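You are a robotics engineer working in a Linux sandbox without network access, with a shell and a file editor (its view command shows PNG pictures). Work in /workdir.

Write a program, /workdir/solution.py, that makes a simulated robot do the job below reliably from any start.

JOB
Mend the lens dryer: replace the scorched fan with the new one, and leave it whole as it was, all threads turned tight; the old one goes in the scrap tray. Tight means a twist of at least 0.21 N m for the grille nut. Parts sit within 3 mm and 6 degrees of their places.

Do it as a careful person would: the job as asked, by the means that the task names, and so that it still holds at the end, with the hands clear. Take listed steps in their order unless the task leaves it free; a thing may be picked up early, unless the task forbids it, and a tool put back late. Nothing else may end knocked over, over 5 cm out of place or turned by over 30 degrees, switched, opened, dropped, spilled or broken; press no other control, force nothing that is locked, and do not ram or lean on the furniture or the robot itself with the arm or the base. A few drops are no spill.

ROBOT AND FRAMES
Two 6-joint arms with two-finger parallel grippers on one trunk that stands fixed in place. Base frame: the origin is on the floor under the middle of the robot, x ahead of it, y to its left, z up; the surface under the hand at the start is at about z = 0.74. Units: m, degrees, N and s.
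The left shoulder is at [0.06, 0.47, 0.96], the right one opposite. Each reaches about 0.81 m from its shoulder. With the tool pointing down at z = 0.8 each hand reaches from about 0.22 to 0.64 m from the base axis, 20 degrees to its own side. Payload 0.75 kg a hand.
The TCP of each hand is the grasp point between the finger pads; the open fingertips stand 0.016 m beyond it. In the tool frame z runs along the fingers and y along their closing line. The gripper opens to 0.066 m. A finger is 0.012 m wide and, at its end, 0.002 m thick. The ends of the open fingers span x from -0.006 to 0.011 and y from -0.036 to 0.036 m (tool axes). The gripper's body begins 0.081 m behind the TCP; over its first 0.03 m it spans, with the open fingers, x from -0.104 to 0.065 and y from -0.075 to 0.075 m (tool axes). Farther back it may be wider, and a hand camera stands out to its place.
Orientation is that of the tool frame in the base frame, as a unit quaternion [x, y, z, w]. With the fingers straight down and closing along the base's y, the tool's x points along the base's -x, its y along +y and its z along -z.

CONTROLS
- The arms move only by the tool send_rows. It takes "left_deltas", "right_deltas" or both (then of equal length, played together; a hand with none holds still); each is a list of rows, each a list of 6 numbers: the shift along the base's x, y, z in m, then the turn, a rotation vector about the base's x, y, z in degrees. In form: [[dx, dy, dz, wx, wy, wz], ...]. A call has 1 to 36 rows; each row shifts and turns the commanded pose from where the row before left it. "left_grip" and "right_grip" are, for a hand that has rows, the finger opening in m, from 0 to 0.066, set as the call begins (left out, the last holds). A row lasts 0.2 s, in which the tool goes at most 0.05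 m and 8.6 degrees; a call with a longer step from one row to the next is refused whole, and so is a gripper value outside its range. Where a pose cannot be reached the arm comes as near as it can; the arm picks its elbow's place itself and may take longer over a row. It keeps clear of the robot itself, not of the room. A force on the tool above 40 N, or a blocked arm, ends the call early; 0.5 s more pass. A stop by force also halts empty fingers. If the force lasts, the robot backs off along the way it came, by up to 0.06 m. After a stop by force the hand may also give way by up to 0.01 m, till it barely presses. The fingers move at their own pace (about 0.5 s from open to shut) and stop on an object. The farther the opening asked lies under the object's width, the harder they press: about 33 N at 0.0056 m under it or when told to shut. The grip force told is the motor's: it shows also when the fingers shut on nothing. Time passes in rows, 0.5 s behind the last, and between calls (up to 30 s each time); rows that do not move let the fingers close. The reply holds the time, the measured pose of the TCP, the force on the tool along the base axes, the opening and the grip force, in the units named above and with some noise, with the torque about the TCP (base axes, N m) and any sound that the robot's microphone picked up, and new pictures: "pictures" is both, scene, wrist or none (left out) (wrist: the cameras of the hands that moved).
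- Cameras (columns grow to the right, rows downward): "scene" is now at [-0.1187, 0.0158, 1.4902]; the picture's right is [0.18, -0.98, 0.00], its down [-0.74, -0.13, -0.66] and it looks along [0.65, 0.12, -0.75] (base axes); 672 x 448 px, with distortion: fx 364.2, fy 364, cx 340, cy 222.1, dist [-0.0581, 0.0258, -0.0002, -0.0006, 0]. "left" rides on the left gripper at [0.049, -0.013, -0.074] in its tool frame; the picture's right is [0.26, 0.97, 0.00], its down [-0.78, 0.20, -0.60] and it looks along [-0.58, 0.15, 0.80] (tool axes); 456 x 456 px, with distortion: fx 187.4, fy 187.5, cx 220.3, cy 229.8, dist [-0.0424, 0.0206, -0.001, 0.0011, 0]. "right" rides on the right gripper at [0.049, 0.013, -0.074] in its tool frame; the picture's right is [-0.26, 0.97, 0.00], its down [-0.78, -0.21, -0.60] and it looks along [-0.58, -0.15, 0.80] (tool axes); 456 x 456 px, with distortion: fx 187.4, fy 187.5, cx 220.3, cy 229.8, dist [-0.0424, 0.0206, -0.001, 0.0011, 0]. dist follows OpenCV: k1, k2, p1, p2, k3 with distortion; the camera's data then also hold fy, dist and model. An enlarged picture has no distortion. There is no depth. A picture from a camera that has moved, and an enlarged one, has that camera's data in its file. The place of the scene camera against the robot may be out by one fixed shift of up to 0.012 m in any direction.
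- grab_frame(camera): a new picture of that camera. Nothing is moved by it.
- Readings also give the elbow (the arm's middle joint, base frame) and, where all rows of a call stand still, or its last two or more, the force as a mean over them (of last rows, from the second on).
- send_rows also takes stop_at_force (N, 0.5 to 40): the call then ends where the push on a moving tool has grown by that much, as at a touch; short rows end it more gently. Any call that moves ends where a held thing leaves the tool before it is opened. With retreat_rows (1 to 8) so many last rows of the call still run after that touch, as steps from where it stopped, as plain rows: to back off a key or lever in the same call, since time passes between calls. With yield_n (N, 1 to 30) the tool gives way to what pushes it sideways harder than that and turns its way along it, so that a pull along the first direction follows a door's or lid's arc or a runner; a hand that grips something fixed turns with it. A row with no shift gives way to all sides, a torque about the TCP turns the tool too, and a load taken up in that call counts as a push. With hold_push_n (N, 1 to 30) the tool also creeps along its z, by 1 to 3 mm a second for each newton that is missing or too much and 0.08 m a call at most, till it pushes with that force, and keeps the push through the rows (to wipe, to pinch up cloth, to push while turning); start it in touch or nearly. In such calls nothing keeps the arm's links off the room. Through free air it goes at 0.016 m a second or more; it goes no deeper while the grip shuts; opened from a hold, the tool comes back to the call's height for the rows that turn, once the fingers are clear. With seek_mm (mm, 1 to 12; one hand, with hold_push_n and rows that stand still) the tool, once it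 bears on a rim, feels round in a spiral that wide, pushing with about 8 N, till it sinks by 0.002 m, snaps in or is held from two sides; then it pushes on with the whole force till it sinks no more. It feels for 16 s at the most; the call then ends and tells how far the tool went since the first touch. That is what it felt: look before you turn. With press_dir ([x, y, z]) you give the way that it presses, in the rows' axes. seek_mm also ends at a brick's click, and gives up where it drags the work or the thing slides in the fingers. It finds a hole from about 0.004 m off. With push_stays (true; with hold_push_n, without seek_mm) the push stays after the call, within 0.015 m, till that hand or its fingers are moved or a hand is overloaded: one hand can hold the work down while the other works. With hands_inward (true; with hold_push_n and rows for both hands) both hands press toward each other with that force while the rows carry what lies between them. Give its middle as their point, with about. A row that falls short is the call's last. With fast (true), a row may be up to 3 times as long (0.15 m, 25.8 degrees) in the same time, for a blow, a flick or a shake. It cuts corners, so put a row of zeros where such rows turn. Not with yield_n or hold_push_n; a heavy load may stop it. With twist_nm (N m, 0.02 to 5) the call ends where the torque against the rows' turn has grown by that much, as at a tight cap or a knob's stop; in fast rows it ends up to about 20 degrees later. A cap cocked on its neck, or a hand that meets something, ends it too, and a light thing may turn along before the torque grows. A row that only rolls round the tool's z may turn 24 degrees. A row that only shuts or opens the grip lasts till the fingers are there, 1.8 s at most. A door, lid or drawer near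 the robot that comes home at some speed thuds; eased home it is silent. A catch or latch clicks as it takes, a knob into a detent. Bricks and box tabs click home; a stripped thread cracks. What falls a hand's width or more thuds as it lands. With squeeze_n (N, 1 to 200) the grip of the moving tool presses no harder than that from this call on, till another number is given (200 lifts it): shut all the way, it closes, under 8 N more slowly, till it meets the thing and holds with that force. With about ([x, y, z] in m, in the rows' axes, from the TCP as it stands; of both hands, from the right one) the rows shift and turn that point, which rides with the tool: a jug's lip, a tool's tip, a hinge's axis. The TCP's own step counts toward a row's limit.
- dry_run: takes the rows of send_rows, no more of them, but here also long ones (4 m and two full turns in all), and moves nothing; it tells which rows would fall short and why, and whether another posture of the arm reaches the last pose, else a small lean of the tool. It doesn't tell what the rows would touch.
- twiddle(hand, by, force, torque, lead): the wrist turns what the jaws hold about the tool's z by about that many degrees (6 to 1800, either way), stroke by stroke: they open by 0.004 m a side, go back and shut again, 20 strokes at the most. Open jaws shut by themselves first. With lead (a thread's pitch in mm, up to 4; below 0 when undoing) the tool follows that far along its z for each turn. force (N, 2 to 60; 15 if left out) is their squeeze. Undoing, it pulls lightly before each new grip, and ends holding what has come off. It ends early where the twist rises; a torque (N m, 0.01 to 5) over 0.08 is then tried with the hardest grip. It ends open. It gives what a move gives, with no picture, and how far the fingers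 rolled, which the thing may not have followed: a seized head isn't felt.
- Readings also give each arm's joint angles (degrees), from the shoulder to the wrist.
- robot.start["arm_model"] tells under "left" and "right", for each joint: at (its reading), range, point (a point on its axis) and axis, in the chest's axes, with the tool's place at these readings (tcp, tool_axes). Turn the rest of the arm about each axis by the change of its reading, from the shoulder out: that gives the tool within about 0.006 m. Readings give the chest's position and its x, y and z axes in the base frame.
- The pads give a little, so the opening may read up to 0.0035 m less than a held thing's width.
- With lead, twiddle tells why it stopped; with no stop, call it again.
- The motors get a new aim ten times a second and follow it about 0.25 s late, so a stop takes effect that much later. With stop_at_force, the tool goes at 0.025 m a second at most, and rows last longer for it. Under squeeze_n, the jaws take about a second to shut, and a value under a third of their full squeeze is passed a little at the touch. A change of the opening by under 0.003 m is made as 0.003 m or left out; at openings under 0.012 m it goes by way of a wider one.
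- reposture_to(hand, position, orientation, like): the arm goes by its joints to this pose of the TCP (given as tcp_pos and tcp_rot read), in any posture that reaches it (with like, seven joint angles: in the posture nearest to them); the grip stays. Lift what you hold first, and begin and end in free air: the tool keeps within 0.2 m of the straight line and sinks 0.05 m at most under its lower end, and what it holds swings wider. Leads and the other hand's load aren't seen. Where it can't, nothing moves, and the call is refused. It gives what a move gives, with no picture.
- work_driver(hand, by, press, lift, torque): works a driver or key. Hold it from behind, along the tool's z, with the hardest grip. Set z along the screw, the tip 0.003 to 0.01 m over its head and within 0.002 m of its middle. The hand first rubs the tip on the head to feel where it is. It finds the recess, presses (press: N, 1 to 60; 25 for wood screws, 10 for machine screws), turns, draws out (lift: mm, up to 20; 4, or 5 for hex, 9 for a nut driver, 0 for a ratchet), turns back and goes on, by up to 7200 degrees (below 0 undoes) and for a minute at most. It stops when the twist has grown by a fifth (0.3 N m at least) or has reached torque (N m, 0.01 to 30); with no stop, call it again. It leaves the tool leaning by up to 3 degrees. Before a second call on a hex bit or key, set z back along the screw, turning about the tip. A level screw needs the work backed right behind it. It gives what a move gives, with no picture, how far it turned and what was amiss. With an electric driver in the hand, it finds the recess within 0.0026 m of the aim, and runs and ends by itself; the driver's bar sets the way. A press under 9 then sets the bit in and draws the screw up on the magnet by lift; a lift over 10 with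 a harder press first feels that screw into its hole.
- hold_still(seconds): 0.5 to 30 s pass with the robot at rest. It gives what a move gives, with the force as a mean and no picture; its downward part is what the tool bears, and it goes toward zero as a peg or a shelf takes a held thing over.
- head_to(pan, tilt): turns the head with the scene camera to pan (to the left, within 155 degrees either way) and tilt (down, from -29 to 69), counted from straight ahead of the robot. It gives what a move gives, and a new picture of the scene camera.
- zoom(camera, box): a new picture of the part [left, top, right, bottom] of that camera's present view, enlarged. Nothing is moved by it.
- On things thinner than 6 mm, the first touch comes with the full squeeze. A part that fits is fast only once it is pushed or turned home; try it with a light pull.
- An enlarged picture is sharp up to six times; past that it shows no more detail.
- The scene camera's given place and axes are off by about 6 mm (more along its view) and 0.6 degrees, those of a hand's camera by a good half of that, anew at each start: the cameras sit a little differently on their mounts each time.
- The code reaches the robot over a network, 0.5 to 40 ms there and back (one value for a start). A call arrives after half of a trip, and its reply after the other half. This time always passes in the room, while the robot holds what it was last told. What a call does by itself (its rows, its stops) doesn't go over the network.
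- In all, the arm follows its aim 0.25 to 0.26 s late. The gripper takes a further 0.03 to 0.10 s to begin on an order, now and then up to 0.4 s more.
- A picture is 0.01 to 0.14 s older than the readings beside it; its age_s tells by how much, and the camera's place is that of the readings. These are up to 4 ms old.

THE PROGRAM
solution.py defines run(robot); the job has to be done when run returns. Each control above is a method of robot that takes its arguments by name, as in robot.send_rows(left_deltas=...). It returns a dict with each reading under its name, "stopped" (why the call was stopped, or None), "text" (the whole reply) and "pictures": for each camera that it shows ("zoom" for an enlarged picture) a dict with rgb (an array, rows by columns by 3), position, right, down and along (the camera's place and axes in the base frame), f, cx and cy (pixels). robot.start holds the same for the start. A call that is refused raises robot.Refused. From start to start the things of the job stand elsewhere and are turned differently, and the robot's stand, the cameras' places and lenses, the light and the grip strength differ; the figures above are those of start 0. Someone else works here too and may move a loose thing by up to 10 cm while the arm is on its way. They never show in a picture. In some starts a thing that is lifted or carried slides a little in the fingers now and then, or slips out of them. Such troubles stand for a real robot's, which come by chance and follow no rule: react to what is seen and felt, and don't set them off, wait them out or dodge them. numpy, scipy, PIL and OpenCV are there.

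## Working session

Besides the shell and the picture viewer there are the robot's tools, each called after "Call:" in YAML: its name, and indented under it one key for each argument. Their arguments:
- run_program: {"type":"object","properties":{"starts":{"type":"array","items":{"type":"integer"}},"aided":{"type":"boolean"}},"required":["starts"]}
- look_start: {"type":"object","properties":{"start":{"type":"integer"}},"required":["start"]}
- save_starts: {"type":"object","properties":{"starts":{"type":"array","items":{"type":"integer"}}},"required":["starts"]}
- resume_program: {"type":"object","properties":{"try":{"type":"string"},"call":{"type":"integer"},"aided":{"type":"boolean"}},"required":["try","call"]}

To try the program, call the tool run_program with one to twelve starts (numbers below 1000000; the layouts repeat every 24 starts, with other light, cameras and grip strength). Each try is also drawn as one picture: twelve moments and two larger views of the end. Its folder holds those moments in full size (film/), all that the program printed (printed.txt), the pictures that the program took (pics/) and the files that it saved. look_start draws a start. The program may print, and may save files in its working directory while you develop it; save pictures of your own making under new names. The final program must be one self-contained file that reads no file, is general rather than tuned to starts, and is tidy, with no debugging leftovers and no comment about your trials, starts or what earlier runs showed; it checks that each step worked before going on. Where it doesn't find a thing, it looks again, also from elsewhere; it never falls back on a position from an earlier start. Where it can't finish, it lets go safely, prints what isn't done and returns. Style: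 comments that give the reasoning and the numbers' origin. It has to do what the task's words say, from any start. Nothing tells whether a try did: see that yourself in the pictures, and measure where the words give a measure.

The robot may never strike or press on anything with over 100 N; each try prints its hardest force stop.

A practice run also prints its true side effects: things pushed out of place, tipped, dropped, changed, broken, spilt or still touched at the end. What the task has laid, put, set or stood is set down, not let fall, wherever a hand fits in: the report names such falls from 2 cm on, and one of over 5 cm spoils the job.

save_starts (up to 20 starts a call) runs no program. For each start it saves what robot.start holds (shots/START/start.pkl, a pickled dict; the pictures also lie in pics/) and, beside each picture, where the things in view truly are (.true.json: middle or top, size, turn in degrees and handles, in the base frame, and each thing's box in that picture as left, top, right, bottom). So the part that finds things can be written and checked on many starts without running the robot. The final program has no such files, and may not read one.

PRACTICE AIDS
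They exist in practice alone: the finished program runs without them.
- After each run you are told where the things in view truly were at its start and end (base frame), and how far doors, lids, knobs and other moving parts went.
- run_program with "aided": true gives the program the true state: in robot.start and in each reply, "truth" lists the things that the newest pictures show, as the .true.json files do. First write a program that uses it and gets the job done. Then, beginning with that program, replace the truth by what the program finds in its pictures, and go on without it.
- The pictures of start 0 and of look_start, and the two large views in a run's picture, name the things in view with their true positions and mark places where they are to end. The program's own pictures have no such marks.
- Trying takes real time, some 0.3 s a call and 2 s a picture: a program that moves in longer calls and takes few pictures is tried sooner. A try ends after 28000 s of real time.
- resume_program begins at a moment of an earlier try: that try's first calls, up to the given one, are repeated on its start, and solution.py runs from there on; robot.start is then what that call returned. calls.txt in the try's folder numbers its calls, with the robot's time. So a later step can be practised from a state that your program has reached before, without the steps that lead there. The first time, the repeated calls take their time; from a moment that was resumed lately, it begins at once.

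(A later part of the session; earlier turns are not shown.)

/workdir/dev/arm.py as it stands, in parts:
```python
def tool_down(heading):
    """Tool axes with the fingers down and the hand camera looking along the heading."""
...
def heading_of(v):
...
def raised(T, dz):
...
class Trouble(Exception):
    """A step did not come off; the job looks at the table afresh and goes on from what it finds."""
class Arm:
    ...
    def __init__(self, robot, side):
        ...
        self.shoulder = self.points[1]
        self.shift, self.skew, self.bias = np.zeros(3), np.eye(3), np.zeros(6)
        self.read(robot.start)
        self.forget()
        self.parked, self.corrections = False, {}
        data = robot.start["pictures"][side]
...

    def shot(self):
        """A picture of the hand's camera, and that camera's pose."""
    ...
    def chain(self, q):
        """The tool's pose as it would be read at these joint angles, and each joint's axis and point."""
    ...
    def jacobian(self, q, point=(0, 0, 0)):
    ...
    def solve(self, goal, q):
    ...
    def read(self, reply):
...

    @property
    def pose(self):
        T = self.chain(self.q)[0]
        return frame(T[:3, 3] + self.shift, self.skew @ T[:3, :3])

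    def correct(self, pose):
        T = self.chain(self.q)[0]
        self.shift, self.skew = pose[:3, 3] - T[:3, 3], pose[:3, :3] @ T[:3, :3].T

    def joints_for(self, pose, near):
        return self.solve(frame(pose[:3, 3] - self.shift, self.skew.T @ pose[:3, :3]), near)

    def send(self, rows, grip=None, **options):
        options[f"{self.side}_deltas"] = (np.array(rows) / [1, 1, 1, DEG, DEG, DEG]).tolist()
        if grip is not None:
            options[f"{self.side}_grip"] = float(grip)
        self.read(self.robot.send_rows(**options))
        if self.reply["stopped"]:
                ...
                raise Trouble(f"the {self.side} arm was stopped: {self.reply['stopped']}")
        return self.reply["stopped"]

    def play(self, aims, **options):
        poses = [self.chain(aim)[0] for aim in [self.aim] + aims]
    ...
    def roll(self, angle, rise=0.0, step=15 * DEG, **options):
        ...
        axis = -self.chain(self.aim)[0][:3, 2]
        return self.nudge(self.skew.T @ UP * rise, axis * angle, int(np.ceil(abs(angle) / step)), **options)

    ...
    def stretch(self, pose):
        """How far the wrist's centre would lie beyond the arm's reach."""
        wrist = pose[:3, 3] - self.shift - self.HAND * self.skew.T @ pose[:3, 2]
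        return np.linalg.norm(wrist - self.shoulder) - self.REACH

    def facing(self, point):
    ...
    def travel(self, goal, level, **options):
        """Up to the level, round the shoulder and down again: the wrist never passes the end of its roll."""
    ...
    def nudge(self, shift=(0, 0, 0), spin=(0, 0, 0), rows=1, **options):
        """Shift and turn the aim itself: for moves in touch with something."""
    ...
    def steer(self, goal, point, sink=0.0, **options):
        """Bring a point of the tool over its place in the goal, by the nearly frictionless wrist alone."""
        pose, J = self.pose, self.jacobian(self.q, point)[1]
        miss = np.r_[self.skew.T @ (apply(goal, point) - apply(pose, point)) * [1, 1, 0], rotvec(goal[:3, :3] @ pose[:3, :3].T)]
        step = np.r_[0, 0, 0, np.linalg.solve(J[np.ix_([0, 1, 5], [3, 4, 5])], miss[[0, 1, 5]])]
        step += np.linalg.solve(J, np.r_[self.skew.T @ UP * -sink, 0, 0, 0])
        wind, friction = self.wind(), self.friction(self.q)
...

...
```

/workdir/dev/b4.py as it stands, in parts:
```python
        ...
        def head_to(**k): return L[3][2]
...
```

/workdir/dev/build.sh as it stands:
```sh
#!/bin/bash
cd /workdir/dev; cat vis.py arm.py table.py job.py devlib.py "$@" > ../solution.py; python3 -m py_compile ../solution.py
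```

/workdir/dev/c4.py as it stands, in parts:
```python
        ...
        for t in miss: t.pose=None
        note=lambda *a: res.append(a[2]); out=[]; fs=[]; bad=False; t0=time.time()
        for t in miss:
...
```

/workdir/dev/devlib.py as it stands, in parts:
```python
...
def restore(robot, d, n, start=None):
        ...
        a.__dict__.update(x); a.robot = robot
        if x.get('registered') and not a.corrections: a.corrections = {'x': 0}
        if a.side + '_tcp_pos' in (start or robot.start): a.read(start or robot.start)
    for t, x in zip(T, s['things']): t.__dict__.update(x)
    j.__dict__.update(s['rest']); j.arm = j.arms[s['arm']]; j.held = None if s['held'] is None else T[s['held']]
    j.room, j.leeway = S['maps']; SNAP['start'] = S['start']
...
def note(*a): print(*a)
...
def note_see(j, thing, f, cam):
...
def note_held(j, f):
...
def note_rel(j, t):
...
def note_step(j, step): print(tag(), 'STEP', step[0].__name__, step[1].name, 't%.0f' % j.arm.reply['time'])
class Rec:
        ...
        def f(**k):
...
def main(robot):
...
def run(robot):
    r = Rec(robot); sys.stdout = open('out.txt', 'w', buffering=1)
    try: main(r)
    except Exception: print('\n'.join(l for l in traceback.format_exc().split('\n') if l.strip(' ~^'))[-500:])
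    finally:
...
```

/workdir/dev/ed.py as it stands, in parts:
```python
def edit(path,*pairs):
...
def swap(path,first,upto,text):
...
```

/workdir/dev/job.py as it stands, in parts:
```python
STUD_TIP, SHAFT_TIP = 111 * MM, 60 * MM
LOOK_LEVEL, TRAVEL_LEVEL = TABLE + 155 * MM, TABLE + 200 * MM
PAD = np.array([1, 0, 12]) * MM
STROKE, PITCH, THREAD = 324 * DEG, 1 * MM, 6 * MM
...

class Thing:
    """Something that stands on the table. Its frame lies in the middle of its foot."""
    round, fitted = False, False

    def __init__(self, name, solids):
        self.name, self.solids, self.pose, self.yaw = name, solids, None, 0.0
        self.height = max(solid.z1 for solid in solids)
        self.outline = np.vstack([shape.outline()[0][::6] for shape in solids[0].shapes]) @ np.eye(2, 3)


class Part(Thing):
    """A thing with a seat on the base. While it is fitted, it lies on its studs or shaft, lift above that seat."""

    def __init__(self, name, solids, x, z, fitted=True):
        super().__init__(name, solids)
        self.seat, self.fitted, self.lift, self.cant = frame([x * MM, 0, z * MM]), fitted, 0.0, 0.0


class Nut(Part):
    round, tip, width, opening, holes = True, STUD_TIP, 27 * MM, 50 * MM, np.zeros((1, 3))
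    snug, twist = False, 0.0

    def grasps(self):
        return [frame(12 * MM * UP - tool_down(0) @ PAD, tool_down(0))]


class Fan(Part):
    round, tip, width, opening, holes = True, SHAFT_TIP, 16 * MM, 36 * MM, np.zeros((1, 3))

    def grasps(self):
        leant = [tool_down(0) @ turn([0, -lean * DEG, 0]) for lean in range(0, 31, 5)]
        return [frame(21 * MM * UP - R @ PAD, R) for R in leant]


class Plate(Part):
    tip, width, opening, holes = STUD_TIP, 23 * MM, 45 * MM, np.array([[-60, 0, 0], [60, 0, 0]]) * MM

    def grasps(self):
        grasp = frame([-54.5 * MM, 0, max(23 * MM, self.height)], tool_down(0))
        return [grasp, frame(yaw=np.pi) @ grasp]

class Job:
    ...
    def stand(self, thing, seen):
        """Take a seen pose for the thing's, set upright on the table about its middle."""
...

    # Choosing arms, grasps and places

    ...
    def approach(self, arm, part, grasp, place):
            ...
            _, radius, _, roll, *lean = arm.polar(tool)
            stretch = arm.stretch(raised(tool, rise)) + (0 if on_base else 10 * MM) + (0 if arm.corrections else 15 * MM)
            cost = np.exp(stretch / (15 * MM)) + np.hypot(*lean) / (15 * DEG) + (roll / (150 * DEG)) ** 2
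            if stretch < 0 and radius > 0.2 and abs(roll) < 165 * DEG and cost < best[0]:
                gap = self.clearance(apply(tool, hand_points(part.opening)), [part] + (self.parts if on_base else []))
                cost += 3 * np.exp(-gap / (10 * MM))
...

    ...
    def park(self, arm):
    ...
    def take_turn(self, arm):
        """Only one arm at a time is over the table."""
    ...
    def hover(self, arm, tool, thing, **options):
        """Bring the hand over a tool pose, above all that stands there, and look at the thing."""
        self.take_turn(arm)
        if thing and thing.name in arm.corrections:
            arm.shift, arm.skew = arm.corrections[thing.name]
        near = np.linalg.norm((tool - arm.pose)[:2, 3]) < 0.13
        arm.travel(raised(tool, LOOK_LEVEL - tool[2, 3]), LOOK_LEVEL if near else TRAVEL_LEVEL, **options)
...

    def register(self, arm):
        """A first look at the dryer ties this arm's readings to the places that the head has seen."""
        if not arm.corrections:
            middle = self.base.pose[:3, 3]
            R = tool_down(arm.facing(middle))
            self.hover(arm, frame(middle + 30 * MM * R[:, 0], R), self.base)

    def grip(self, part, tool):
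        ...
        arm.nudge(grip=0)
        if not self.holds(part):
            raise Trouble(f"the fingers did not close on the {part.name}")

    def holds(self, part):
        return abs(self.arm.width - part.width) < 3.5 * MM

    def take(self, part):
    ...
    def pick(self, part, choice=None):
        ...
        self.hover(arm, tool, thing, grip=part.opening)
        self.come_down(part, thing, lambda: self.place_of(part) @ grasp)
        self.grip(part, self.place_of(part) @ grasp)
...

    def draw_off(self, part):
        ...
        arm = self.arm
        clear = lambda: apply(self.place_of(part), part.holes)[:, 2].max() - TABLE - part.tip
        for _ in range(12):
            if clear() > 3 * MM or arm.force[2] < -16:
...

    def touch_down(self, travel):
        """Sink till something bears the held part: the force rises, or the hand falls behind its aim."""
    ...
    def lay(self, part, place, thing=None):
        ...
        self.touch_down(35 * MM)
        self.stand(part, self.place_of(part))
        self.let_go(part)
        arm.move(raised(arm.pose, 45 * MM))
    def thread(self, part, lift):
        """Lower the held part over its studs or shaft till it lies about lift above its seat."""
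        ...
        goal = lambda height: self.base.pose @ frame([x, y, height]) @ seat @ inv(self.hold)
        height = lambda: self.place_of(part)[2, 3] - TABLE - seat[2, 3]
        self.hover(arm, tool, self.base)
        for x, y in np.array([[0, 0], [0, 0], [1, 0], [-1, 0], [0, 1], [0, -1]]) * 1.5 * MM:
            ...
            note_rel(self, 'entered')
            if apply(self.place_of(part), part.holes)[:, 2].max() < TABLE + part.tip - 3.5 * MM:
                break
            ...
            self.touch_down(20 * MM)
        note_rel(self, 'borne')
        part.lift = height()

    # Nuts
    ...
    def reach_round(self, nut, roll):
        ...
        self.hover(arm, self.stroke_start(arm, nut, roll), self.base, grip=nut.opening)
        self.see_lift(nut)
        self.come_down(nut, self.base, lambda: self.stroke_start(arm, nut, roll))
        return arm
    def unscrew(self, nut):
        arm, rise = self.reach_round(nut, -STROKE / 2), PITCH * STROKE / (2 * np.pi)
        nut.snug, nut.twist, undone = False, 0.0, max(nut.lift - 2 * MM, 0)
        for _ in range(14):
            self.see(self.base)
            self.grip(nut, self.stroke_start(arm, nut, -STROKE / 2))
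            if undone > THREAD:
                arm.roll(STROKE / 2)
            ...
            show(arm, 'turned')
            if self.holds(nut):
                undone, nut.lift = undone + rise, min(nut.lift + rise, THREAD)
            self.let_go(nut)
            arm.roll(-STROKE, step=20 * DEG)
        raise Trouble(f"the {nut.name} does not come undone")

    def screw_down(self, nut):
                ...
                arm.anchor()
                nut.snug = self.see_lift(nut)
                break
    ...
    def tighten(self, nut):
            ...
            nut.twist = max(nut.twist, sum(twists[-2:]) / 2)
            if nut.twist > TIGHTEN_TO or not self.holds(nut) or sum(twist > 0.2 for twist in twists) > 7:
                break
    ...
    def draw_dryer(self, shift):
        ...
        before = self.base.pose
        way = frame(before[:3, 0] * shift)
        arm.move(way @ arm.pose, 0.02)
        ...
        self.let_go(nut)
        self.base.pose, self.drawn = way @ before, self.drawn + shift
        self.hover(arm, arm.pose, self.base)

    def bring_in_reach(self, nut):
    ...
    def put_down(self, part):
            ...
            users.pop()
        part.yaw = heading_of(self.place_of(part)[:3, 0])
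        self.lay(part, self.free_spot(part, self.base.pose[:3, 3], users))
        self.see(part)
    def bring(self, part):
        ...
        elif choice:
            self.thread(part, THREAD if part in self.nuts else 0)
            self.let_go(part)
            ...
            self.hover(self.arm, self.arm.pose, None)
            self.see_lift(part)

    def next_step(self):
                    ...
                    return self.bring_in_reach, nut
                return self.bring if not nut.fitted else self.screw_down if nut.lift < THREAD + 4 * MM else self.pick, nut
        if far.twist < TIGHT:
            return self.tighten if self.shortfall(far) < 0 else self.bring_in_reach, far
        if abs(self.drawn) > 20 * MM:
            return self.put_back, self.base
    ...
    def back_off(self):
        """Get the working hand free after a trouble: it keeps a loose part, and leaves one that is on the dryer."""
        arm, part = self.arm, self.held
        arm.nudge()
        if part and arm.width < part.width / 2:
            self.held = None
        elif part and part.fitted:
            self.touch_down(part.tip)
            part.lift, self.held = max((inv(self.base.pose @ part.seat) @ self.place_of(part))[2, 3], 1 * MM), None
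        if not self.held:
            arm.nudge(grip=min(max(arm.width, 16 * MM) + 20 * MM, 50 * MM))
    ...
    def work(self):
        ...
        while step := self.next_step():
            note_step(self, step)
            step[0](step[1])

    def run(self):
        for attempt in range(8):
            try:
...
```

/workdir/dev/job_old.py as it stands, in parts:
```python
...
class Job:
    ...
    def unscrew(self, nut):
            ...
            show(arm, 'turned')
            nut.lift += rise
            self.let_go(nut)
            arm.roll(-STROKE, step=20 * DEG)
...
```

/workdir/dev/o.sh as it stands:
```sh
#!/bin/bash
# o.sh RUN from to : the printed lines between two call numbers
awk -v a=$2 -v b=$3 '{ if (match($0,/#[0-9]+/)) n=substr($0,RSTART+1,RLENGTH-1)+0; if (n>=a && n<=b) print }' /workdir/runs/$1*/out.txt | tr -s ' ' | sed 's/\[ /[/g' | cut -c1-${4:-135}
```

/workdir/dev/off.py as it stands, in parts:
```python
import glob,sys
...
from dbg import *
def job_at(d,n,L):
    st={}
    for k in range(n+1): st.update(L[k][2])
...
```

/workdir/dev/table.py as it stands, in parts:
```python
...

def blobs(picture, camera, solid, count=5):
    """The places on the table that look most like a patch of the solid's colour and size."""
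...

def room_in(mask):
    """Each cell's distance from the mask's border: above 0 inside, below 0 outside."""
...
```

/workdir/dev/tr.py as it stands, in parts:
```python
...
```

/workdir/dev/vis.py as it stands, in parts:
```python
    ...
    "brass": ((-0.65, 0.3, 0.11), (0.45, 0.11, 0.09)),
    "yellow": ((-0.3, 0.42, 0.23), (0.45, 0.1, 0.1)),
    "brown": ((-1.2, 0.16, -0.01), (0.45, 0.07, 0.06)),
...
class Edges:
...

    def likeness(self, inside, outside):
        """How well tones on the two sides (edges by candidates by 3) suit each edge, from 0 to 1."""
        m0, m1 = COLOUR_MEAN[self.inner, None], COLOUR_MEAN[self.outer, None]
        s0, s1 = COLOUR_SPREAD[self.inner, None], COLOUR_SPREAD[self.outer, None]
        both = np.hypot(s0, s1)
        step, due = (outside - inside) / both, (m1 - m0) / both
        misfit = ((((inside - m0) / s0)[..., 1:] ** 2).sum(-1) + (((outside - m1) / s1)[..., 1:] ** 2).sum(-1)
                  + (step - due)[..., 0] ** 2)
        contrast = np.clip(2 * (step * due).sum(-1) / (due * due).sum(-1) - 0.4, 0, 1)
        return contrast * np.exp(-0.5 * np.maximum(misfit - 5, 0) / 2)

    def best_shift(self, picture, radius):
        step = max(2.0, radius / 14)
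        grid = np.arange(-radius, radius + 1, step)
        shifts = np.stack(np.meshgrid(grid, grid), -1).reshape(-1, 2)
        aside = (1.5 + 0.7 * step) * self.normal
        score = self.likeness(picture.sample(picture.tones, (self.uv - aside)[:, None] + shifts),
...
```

View /workdir/dev/m.png

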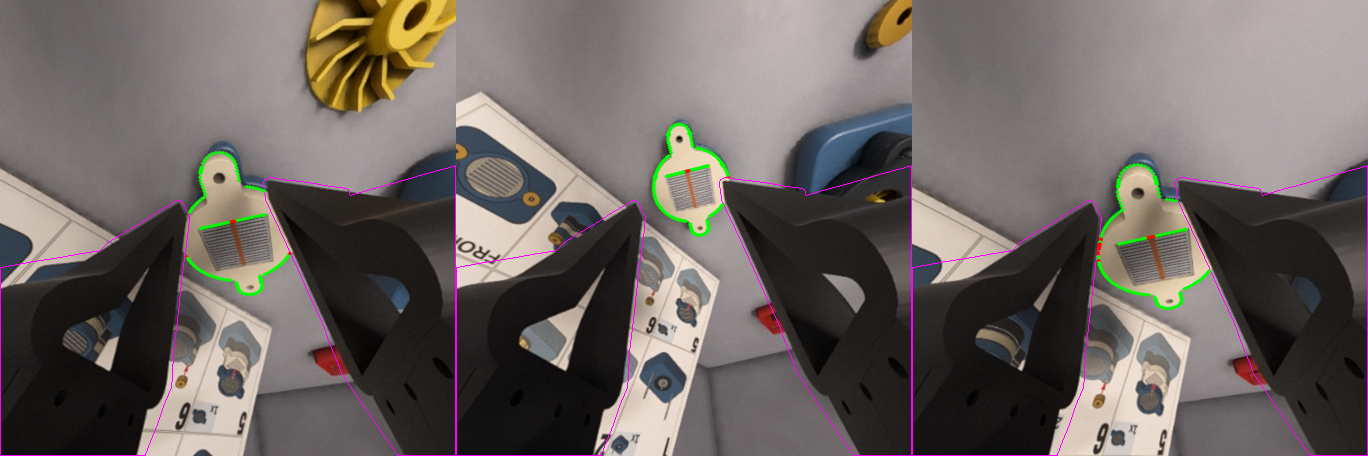

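```bash
cd /workdir/dev; sed -i 's/        note=lambda/        import off; off.note=lambda/' c4.py; python3 c4.py 029_start26 029_start40 && python3 -c "
from PIL import Image; i=Image.open('m.png'); i.resize((i.width*3//4,i.height*3//4)).save('m3.png')"
```

```text
029_start26 3 dryer 588/0.95 e5; p tray 186/0.97 e11; ew fan 132/1.00 e5 2s
029_start26 227 dryer 433/0.94 e4; p tray 186/0.97 e11; ew fan 132/1.00 e5; grille 55/0.83 e204; le nut 124/1.00 e5; le nut 124/1.00 e5 3s
029_start26 394 dryer 429/0.93 e4; p tray 198/0.96 e11; grille 57/0.93 e182; le nut 124/1.00 e5; le nut 124/1.00 e5 3s
029_start40 3 dryer 521/0.91 e9; p tray 167/0.87 e4; ew fan 130/0.98 e12 2s
029_start40 344 dryer 325/1.00 e9; p tray 174/0.87 e4; shroud 208/0.98 e5; plate None e-1; grille 68/0.93 e153; le nut 124/1.00 e5; le nut 124/1.00 e11 4s
029_start40 434 dryer None e-1; p tray 179/0.89 e5; grille 248/0.99 e6; le nut 124/1.00 e6; le nut 124/1.00 e10 3s
```

View /workdir/dev/m3.png

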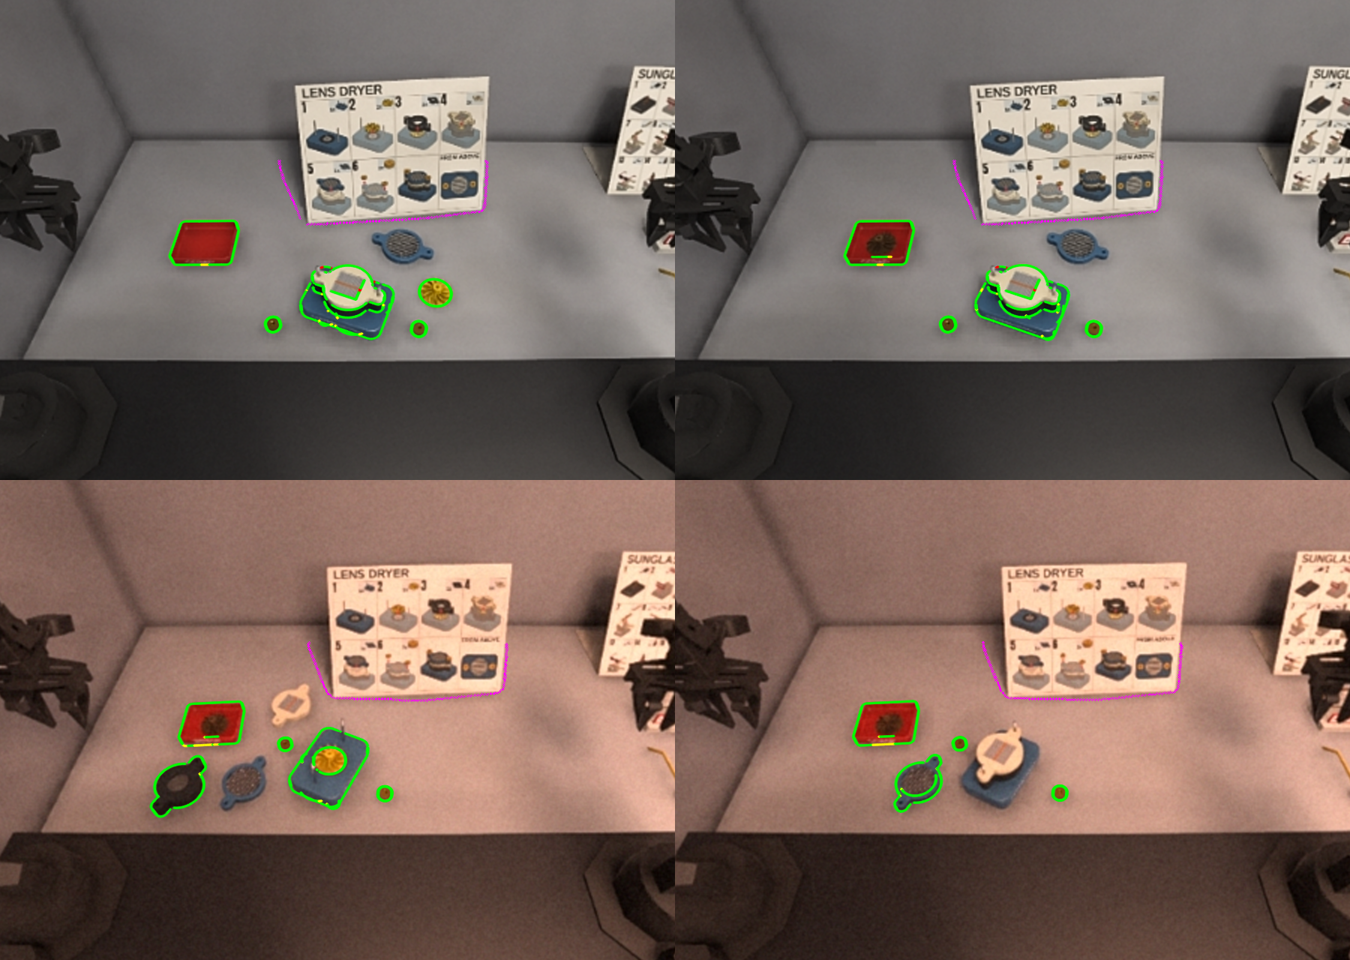

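```bash
cd /workdir/dev; ./o.sh 029_start40 1210 1219 130 | grep -v find; python3 tr.py 029_start40 'top gr' 1214 1222;  python3 calls.py 029_start40 1218 1219 | cut -c1-150; grep -h ' held' ../runs/029*/out.txt | grep -v stopped | sed -E 's/.*held ([a-z ]+) ([0-9.\/]+) pad at (\[[^]]*\]) (\[[^]]*\]) org (\[[^]]*\]) ax (.*)/\1|\2|\3|\4|\5|\6/' | python3 -c "
import sys,numpy as np
np.set_printoptions(precision=1,suppress=True)
D={}
for l in sys.stdin:
    n,s,*v=l.strip().split('|'); D.setdefault(n[-5:],[]).append([float(s.split('/')[0])*10]+[float(x) for p in v for x in p.strip('[]').split()])
for n,v in D.items():
    v=np.array(v); print(n,len(v),'min',v.min(0)[[0,7,8,9,10,11]],'max',v.max(0)[7:],'step',np.abs(v[:,1:7]).max(0))
"
```

```text
 #1214 gripped l [317.4 99.5 848.5] tilt [-1.5 0.2] az -28.0 F [0.0 -0.5 0.7] Tz 0.06 w 23.0
 #1215 draw l [317.3 100.2 857.3] tilt [-1.6 0.5] az -27.9 F [0.2 -0.1 -5.5] Tz -0.03 w 23.0
 #1216 draw l [317.3 100.3 868.8] tilt [-1.5 0.4] az -27.9 F [0.8 -1.6 -4.4] Tz -0.11 w 23.0
 #1217 draw l [317.1 100.6 878.2] tilt [-1.6 0.5] az -27.9 F [0.6 -0.7 -4.6] Tz -0.05 w 23.0
 #1218 held top grille 0.97/65 pad at [-0.5 -0.5 -0.7] [0.0 -0.1 0.2] org [-55.7 0.4 21.0] ax [0.5 -0.5]
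 #1218 see dryer 0.98/170 [365.2 74.3 0.5] y-27.9 tilt [-0.0 -0.2] true [362.0 64.0 795.0] y-29.0 t0
 #1218 drawn [0.1 1.4 33.2 0.1 1.7 30.8] tilt [1.1 0.1] F [0.6 -0.7 -4.6] w23.0
#1218 STEP put_down top grille t1363
 #1219 !! send_rows: stopped in row 6 (left hand): the held thing left the tool; the commanded pose is now the measured one
#1219 TROUBLE
Looking afresh, since the left arm was stopped: stopped in row 6 (left hand): the held thing left the tool; the commanded pose is 
1214 [([362, 64, 831], -29.0, 0)]
1215 [([362, 64, 839], -29.0, 0)]
1216 [([362, 65, 851], -29.0, 0)]
1217 [([362, 65, 860], -29.0, 0)]
1219 [([359, 66, 859], -29.0, 0)]
1218 grab_frame l
1219 send l t1365.4 13 [-30.3 182.5  -3.8   1.7   0.8  -0.1]  [313.5 124.  935. ] F [-1.4, 3.5, -1.3] T [-0.06, -0.05, -0.01] w0.0 q6 22.3 stopped in 
e nut 12 min [ 8.2 -0.5 -0.2 21.3 -0.6 -0.6] max [ 2.8  0.2 27.9  0.8  0.7] step [1.1 1.3 3.7 0.2 0.3 0. ]
rille 93 min [  9.2 -56.6  -0.5  20.   -5.5  -0.5] max [-52.5   1.4  27.3   0.9   0.7] step [1.2 1.1 0.9 0.5 4.7 0.4]
plate 19 min [  7.7 -55.7  -3.7  20.8  -5.   -0.5] max [-50.5   0.6  33.6   0.9   0.3] step [3.7 1.9 7.3 0.6 5.  2.1]
hroud 12 min [  8.2 -55.3  -0.4  27.1  -0.5  -1. ] max [-53.    1.2  28.3   0.1  -0.1] step [1.  1.  0.3 0.5 0.2 0.8]
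d fan 4 min [ 9.1  0.1 -0.  30.7 -1.3 -0. ] max [ 1.8  0.4 32.6 -0.1  0.6] step [0.7 0.3 0.4 0.6 1.1 0. ]
w fan 8 min [ 8.3  1.9 -0.4 31.1 -5.6 -0.3] max [ 4.7 -0.1 31.8 -1.3  1. ] step [0.4 0.4 0.9 0.7 0.8 0.1]
```

```bash
cd /workdir/dev; python3 - <<'EOF'
from ed import *
swap('vis.py','    def likeness(self','    def best_shift','''    def likeness(self, inside, outside):
        """How well tones on the two sides (edges by candidates by 3) suit each edge, from 0 to 1."""
        best = 0
        brass = self.inner == COLOUR_NAMES.index("brass")
        for inner in [self.inner] + [np.where(brass, COLOUR_NAMES.index("glare"), self.inner)] * bool(brass.any()):
            m0, m1 = COLOUR_MEAN[inner, None], COLOUR_MEAN[self.outer, None]
            s0, s1 = COLOUR_SPREAD[inner, None], COLOUR_SPREAD[self.outer, None]
            both = np.hypot(s0, s1)
            step, due = (outside - inside) / both, (m1 - m0) / both
            misfit = ((((inside - m0) / s0)[..., 1:] ** 2).sum(-1) + (((outside - m1) / s1)[..., 1:] ** 2).sum(-1)
                      + (step - due)[..., 0] ** 2)
            contrast = np.clip(2.5 * (step * due).sum(-1) / (due * due).sum(-1) - 0.35, 0, 1)
            best = np.maximum(best, contrast * np.exp(-np.maximum(misfit - 5, 0) / 4))
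        return best

''')
edit('vis.py','''    "yellow": (''','''    "glare": ((0.4, 0.06, 0.05), (0.25, 0.08, 0.06)),
    "yellow": (''')
edit('arm.py',
'self.shift, self.skew, self.bias = np.zeros(3), np.eye(3), np.zeros(6)','self.shift, self.offsets, self.bias = np.zeros(3), np.zeros(6), np.zeros(6)',
'self.parked, self.corrections = False, {}','self.parked, self.calibrated, self.least_width = False, False, 0.0',
'''            options[f"{self.side}_grip"] = float(grip)
''','''            options[f"{self.side}_grip"], self.least_width = float(grip), 0.0
''',
'''        return self.reply["stopped"]

    def play''','''        if self.least_width and self.width < self.least_width:
            self.least_width = 0.0
            raise Trouble(f"the {self.side} hand has lost its hold")
        return self.reply["stopped"]

    def play''',
'self.nudge(self.skew.T @ UP * rise, axis * angle','self.nudge(axis * rise, axis * angle',
'self.HAND * self.skew.T @ pose[:3, 2]','self.HAND * pose[:3, 2]',
'self.jacobian(self.q, point)[1]','self.jacobian(self.q + self.offsets, point)[1]',
'np.r_[self.skew.T @ (apply(goal, point) - apply(pose, point)) * [1, 1, 0], rotvec','np.r_[apply(goal, point) - apply(pose, point), rotvec',
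'np.r_[self.skew.T @ UP * -sink, 0, 0, 0]','[0, 0, -sink, 0, 0, 0]')
swap('arm.py','    @property\n    def pose','    def send','''    @property
    def pose(self):
        return frame(self.shift) @ self.chain(self.q + self.offsets)[0]

    def calibrate(self, pose):
        """Take the tool's true pose: its turn from the read one goes to the wrist's joints, the rest is a shift."""
        self.shift = np.zeros(3)
        for _ in range(4):
            T, J = self.jacobian(self.q + self.offsets)
            self.offsets[3:] += np.linalg.solve(J[3:, 3:], rotvec(pose[:3, :3] @ T[:3, :3].T))
        self.shift, self.calibrated = (pose - self.pose)[:3, 3], True

    def joints_for(self, pose, near):
        return self.solve(frame(-self.shift) @ pose, near + self.offsets) - self.offsets

''')
swap('table.py','def blobs(','def room_in','''def blobs(picture, camera, solid, height):
    """The places, at a height over the table, that look like a patch of the solid's colour and size; best first."""
    view, shown = top_view(picture, camera, height + (solid.z0 + solid.z1) / 2)
    odds = np.exp(-0.5 * (((view[..., None, :] - COLOUR_MEAN[[solid.colour, 0]]) / COLOUR_SPREAD[[solid.colour, 0]]) ** 2).sum(-1))
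    like = shown * odds[..., 0] / (odds.sum(-1) + 0.03)
    radius = (solid.shapes[0].r + solid.shapes[0].b) / CELL
    score = cv2.GaussianBlur(like, (0, 0), 0.7 * radius) - cv2.GaussianBlur(like, (0, 0), 1.5 * radius)
    peaks = (score > 0.03) & (score == cv2.dilate(score, np.ones((int(radius) | 1,) * 2)))
    return CELLS[peaks][np.argsort(-score[peaks])] + height * UP


''')
swap('job.py','class Thing:','    # Choosing arms','''class Thing:
    """Something that stands on the table. Its frame lies in the middle of its foot."""
    round, fitted, askew = False, False, False

    def __init__(self, name, solids):
        self.name, self.solids, self.pose, self.last = name, solids, None, np.eye(4)
        self.height = max(solid.z1 for solid in solids)
        self.outline = np.vstack([shape.outline()[0][::6] for shape in solids[0].shapes]) @ np.eye(2, 3)

    def upright(self, pose):
        """The pose, set level on the table about the thing's middle."""
        return frame([*apply(pose, UP * self.height / 2)[:2], TABLE], yaw=heading_of(pose[:3, 0]))

    def put(self, pose):
        """Note a new pose. Every thing looks the same after a half turn; its ends keep their names."""
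        self.pose = self.last = pose @ frame(yaw=np.pi * (pose[:3, 0] @ self.last[:3, 0] < 0))


class Part(Thing):
    """A thing with a seat on the base. While it is fitted, it lies on its studs or shaft, lift above that seat."""
    holes, first_lift, play = np.zeros((1, 3)), 0.0, 3.5 * MM

    def __init__(self, name, solids, x, z, fitted=True):
        super().__init__(name, solids)
        self.seat, self.fitted, self.lift, self.cant = frame([x * MM, 0, z * MM]), fitted, 0.0, 0.0

    def on_base(self):
        return self.seat @ frame(UP * self.lift, turn([0, self.cant, 0]))


class Nut(Part):
    round, tip, width, opening, first_lift = True, STUD_TIP, 27 * MM, 50 * MM, THREAD
    snug, twist = False, 0.0

    def grasps(self):
        return [frame(12 * MM * UP - tool_down(0) @ PAD, tool_down(0))]


class Fan(Part):
    round, tip, width, opening = True, SHAFT_TIP, 16 * MM, 36 * MM

    def grasps(self):
        leant = [tool_down(0) @ turn([0, -lean * DEG, 0]) for lean in range(0, 31, 5)]
        return [frame(21 * MM * UP - R @ PAD, R) for R in leant]


class Plate(Part):
    tip, width, opening, play = STUD_TIP, 23 * MM, 45 * MM, 5 * MM
    holes = np.array([[-60, 0, 0], [60, 0, 0]]) * MM

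    def grasps(self):
        grasp = frame([-54.5 * MM, 0, max(22 * MM, self.height)], tool_down(0))
        return [grasp, frame(yaw=np.pi) @ grasp]


class Job:
    def __init__(self, robot):
        self.robot = robot
        self.arms = [Arm(robot, side) for side in ("left", "right")]
        self.base, self.tray = Thing("dryer", BASE), Thing("scrap tray", TRAY)
        self.old, self.new = Fan("scorched fan", OLD_FAN, 0, 41.5), Fan("new fan", NEW_FAN, 0, 41.5, fitted=False)
        self.plates = [Plate("fan shroud", SHROUD, 0, 40), Plate("heater plate", HEATER, 0, 68), Plate("top grille", GRILLE, 0, 83)]
        self.nuts = [Nut("first grille nut", NUT, -60, 98), Nut("second grille nut", NUT, 60, 98)]
        self.parts = [self.old, self.new] + self.plates + self.nuts
        self.arm, self.held, self.hold = self.arms[0], None, None
        self.scrapped, self.room, self.leeway = False, None, None
        self.drawn, self.fallen = 0.0, None

    # Where things are

    def place_of(self, thing):
        if thing is self.held:
            return self.arm.pose @ self.hold
        return self.base.pose @ thing.on_base() if thing.fitted else thing.pose

    def goal_of(self, part):
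        return raised(self.tray.pose, 4 * MM) if part is self.old else self.base.pose @ part.seat

    def over_tips(self, part):
        """How far the foot of each of the part's holes lies above the tips of the studs or the shaft."""
        return apply(inv(self.base.pose) @ self.place_of(part), part.holes)[:, 2] - part.tip

    def bodies(self, without=(), seen_from=np.eye(4)):
        things = [thing for thing in [self.base, self.tray] + self.parts if thing not in without]
        return [(thing.solids, inv(seen_from) @ self.place_of(thing)) for thing in things
                if thing is self.held or (self.base if thing.fitted else thing).pose is not None]

    def match(self, thing, picture, camera, guess, doubt, lean=0.5 * DEG, but=None):
        """Fit a thing, with the parts on it, that stands within about doubt of the guess."""
        group = [part for part in self.parts if thing is self.base and part.fitted and part not in (self.held, but)]
        parts = [(thing.solids, np.eye(4))] + [(part.solids, part.on_base()) for part in group]
        guess = inv(camera) @ (guess if thing.askew else thing.upright(guess))
        found = fit(picture, parts, guess, [doubt, doubt, 0.13 * lean, lean, lean, doubt / 0.1], self.bodies([thing] + group, camera),
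                    1.3 * doubt * picture.f[0] / np.linalg.norm(guess[:3, 3]), UP * thing.height / 2)
        if doubt > 8 * MM and found.share > 0.35:
            return self.match(thing, picture, camera, camera @ found.T, 8 * MM, lean, but)
        return found

    def find(self, thing, picture, camera):
        """Look for a thing on the table in a whole picture: where it was last, then wherever its colour shows."""
        places = [point for point in blobs(picture, camera, thing.solids[0], 0) if self.is_free(thing, point)]
        yaws = [0] if thing.round else np.arange(0, 180, 22.5) * DEG
        best = None
        for guesses in [[thing.last]] + [[frame(point, yaw=yaw) for yaw in yaws] for point in places[:5]]:
            for guess in guesses:
                found = self.match(thing, picture, camera, guess, 30 * MM)
                if (found.share > 0.6 and found.count > 50 and self.is_free(thing, (camera @ found.T)[:3, 3])
                        and (best is None or found.count * found.share > best.count * best.share)):
                    best = found
            if best is not None and best.share > 0.8:
                break
        note('find', thing.name, best and (int(best.count), round(float(best.share), 2)))
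        if best is not None:
            thing.put(thing.upright(camera @ best.T))
        return best is not None

    def is_free(self, thing, point):
        """Whether the thing's middle can be there: not in the leaflet with its pictures, nor in another thing."""
        return ((self.leeway is None or lookup(self.leeway, point) > 0)
                and all(solids[0].shapes[0].distance(apply(inv(T), [point])) > 5 * MM
                        for solids, T in self.bodies([thing, self.tray, self.held])))

    def views(self):
        """Pictures of the table from ever more places: from the head first, then from the hands above it."""
        for arm in self.arms:
            self.park(arm)
        for pan, tilt in (0, 52), (30, 60), (-30, 60):
            data = self.robot.head_to(pan=pan, tilt=tilt)["pictures"]["scene"]
            picture = Picture(data, white_point(data["rgb"]))
            yield picture, picture.told
        for arm in self.arms:
            self.take_turn(arm)
            for y in 0.3, 0.05:
                point = np.array([0.42, y * np.sign(arm.shoulder[1]), 1.0])
                arm.travel(frame(point, tool_down(arm.facing(point))), TRAVEL_LEVEL)
                yield arm.shot()

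    def survey(self):
        missing = [self.base, self.tray] + [part for part in self.parts if not part.fitted and part is not self.held]
        if self.scrapped:
            missing = [thing for thing in missing if thing not in (self.old, self.tray)]
        for thing in missing:
            thing.pose = None
        for picture, camera in self.views():
            missing = [thing for thing in missing if not self.find(thing, picture, camera)]
            if self.room is None:
                self.room, self.leeway = map_table(picture, camera, self.bodies())
            if not missing:
                return
        raise Trouble(f"the {missing[0].name} is nowhere to be seen")

    def see(self, thing, doubt=8 * MM, but=None):
        """Measure a thing under the hand, and the part in the hand."""
        picture, camera = self.arm.shot()
        if self.held:
            self.see_held(picture, camera)
        lean = 4 if thing.askew or not self.arm.calibrated else 0.4 if thing is self.base else 1
        found = self.match(thing, picture, camera, thing.pose, doubt, lean * DEG, but)
        note_see(self, thing, found, camera)
        if found.share < 0.6:
            raise Trouble(f"the {thing.name} is not where it was")
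        thing.put(camera @ found.T)
        return picture, camera

    def see_held(self, picture, camera):
        arm, part, fits = self.arm, self.held, []
        for slip, swing, radius in (2 * MM, 2 * DEG, 12), (6 * MM, 10 * DEG, 30):
            fits.append(fit(picture, [(part.solids, np.eye(4))], inv(arm.mount) @ self.hold, [slip] * 3 + [swing] * 3,
                            self.bodies([part], camera), radius, apply(inv(self.hold), PAD)))
            if fits[-1].share > 0.7:
                break
        found = fits[-1] if fits[-1].share > fits[0].share + 0.15 else fits[0]
        note_held(self, found)
        if found.share < 0.4:
            raise Trouble(f"the {part.name} does not lie in the fingers as it should")
        self.hold = arm.mount @ found.T

    def see_lift(self, part, due):
        """Measure how a fitted part lies on its studs or shaft, and tell whether it is down at the lift that is due."""
        part.lift, part.cant = due, 0.0
        picture, camera = self.see(self.base, but=part)
        seat, best = self.base.pose @ part.seat, None
        cant = 3 * DEG if part in self.plates else 0.2 * DEG
        for lift in np.arange(due, part.tip - part.seat[2, 3] + 7 * MM, 7 * MM):
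            found = fit(picture, [(part.solids, np.eye(4))], inv(camera) @ raised(seat, lift),
                        [0.5 * MM, 0.5 * MM, 5 * MM, 0.2 * DEG, cant, 0.2 * DEG], self.bodies([part], camera))
            if best is None or found.share > best.share + 0.1:
                best = found
            if best.share > 0.8:
                break
        offset = inv(seat) @ camera @ best.T
        note('      lift %.2f cant %.1f (%.2f)' % (offset[2, 3] / MM, offset[0, 2] / DEG, best.share), offset[:2, 3] / MM, part.name)
        if best.share < 0.5 or np.linalg.norm(offset[:2, 3]) > 3 * MM:
            raise Trouble(f"the {part.name} is not seen on the dryer")
        down = apply(offset, part.holes)[:, 2].max() < due + part.play
        if not down:
            part.lift, part.cant = offset[2, 3], offset[0, 2]
        return down

''')
edit('job.py',
'''            stretch = arm.stretch(raised(tool, rise)) + (0 if on_base else 10 * MM) + (0 if arm.corrections else 15 * MM)
''','''            stretch = arm.stretch(raised(tool, rise)) + (0 if on_base else 10 * MM)
''',
'if stretch < 0 and radius','if stretch < (0 if on_base else 25 * MM) and radius',
'[part] + (self.parts if on_base else [])','[part]',
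'''        if thing and thing.name in arm.corrections:
            arm.shift, arm.skew = arm.corrections[thing.name]
''','',
'''        if not arm.corrections:
            middle = self.base.pose[:3, 3]
            R = tool_down(arm.facing(middle))
            self.hover(arm, frame(middle + 30 * MM * R[:, 0], R), self.base)
''','''        if not arm.calibrated:
            place = self.base.upright(self.base.pose)
            R = tool_down(arm.facing(place[:3, 3]))
            self.hover(arm, frame(place[:3, 3] + 30 * MM * R[:, 0], R), self.base)
            arm.calibrate(place @ inv(self.base.pose) @ arm.pose)
            note('   offsets', arm.offsets / DEG, arm.shift / MM)
            self.base.put(place)
''',
'''        if not self.holds(part):
            raise Trouble(f"the fingers did not close on the {part.name}")

    def holds(self, part):
        return abs(self.arm.width - part.width) < 3.5 * MM
''','''        if abs(arm.width - part.width) > 3.5 * MM:
            raise Trouble(f"the fingers did not close on the {part.name}")
        arm.least_width = part.width - 4 * MM
''',
'''        clear = lambda: apply(self.place_of(part), part.holes)[:, 2].max() - TABLE - part.tip
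''','''        clear = lambda: self.over_tips(part).max()
''',
'''        self.stand(part, self.place_of(part))
''','''        part.pose = part.last = self.place_of(part)
''',
'''        height = lambda: self.place_of(part)[2, 3] - TABLE - seat[2, 3]
''','''        height = lambda: entry + self.over_tips(part).mean()
''',
'if apply(self.place_of(part), part.holes)[:, 2].max() < TABLE + part.tip - 3.5 * MM:','if self.over_tips(part).max() < -3.5 * MM:',
'''        note_rel(self, 'borne')
        part.lift = height()
''','''        note_rel(self, 'borne')
''',
'''        self.see_lift(nut)
        self.come_down''','''        self.come_down''',
'''        nut.snug, nut.twist, undone = False, 0.0, max(nut.lift - 2 * MM, 0)
        for _ in range(14):
''','''        nut.snug, nut.twist, nut.lift = False, 0.0, min(nut.lift, THREAD - rise)
        while True:
''',
'if undone > THREAD:','if nut.lift > THREAD:',
'''            if self.holds(nut):
                undone, nut.lift = undone + rise, min(nut.lift + rise, THREAD)
''','''            nut.lift += rise
''',
'''        raise Trouble(f"the {nut.name} does not come undone")
''','',
'nut.snug = self.see_lift(nut)','nut.snug = self.see_lift(nut, 0.0)',
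' or not self.holds(nut) or',' or',
'self.base.pose, self.drawn = way @ before, self.drawn + shift\n        self.hover(arm, arm.pose, self.base)\n',
'self.base.put(way @ before)\n        self.hover(arm, arm.pose, self.base)\n        self.drawn += (inv(before) @ self.base.pose)[0, 3]\n',
'way = frame(before[:3, 0] * shift)','way = frame(before[:3, 0] * (shift + np.sign(shift) * 4 * MM))',
'''        part.yaw = heading_of(self.place_of(part)[:3, 0])
''','',
'self.thread(part, THREAD if part in self.nuts else 0)','self.thread(part, part.first_lift)',
'self.see_lift(part)','self.see_lift(part, part.first_lift)',
'nut.lift < THREAD + 4 * MM','nut.lift <= THREAD',
'abs(self.drawn) > 20 * MM','abs(self.drawn) > 12 * MM',
'''        if part and arm.width < part.width / 2:
            self.held = None
        elif part and part.fitted:
            self.touch_down(part.tip)
            part.lift, self.held = max((inv(self.base.pose @ part.seat) @ self.place_of(part))[2, 3], 1 * MM), None
''','''        if part and arm.width < part.width - 4 * MM:
            self.held = None
        elif part and part.fitted:
            self.touch_down(part.tip)
            part.lift, self.held = part.first_lift, None
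''',
'''        arm, part = self.arm, self.held
        arm.nudge()
''','''        arm, part = self.arm, self.held
        arm.least_width = 0.0
        arm.nudge()
''',
'''            note_step(self, step)
''','''            note_step(self, step)
            self.tries.append(step[0].__name__ + step[1].name)
            if self.tries.count(self.tries[-1]) > 3:
                return
''',
'self.drawn, self.fallen = 0.0, None','self.drawn, self.fallen, self.tries = 0.0, None, []')
edit('devlib.py',"        if x.get('registered') and not a.corrections: a.corrections = {'x': 0}\n","",
"a.read(start or robot.start)\n","a.read(start or robot.start)\n        if 'skew' in x: P = a.chain(a.q)[0]; a.calibrate(frame(P[:3, 3] + a.shift, a.skew @ P[:3, :3]))\n",
"    try: main(r)\n","    try: main(r); robot.head_to(pan=25, tilt=52)\n")
EOF
grep -n 'skew\b\|corrections\|holds(\|stand(\|\.group' arm.py job.py; python3 c4.py 029; python3 v2.py 029_start51:11:'nuts[0]' 029_start48:100:'nuts[0]' 029_start26:11:'nuts[0]' 029_start48:176:'nuts[0]' | grep 029;  python3 v.py 029_start40 'plates[0]' 338
```

```text
job.py:22:    round, fitted, askew = False, False, False
job.py:111:        guess = inv(camera) @ (guess if thing.askew else thing.upright(guess))
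job.py:176:        lean = 4 if thing.askew or not self.arm.calibrated else 0.4 if thing is self.base else 1
029_start26 3 dryer 583/0.94 e5; p tray 192/1.00 e10; ew fan 132/1.00 e5 2s
029_start26 227 dryer 437/0.95 e4; p tray 190/0.99 e10; ew fan 132/1.00 e5; grille 231/0.99 e7; le nut 124/1.00 e5; le nut 124/1.00 e5 2s
029_start26 394 dryer 430/0.94 e4; p tray None e-1; grille 232/0.99 e7; le nut 124/1.00 e5; le nut 124/1.00 e5 2s
029_start40 3 dryer 529/0.93 e9; p tray 158/0.82 e4; ew fan 130/0.98 e12 2s
029_start40 344 dryer 329/1.00 e9; p tray None e-1; shroud 208/0.98 e4; plate 213/0.86 e6; grille 246/0.98 e6; le nut 124/1.00 e5; le nut 124/1.00 e11 2s
029_start40 434 dryer 416/0.92 e8; p tray None e-1; grille 249/0.99 e6; le nut 124/1.00 e6; le nut 124/1.00 e10 2s
029_start48 3 dryer 527/0.87 e2; p tray 192/1.00 e1; ew fan 112/1.00 e3 2s
029_start48 106 dryer 517/0.97 e2; p tray 192/1.00 e1; ew fan 122/0.98 e4; le nut 124/1.00 e2 2s
029_start51 3 dryer 619/0.96 e9; p tray 151/0.79 e15; ew fan 127/0.96 e6 2s
029_start51:11:nuts[0] 0.75 0.68
[6.579999923706055, 0.03999999910593033, 0.07000000029802322] [6.099999904632568, -0.029999999329447746, -0.0] [252 244 207]
029_start48:100:nuts[0] 0.88 0.79
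029_start26:11:nuts[0] 0.87 0.76
029_start48:176:nuts[0] 0.72 0.58
338 [(np.float64(0.55), 108, [0.7, 0.36, 0.94, 0.49, 0.49, 0.47])]
```

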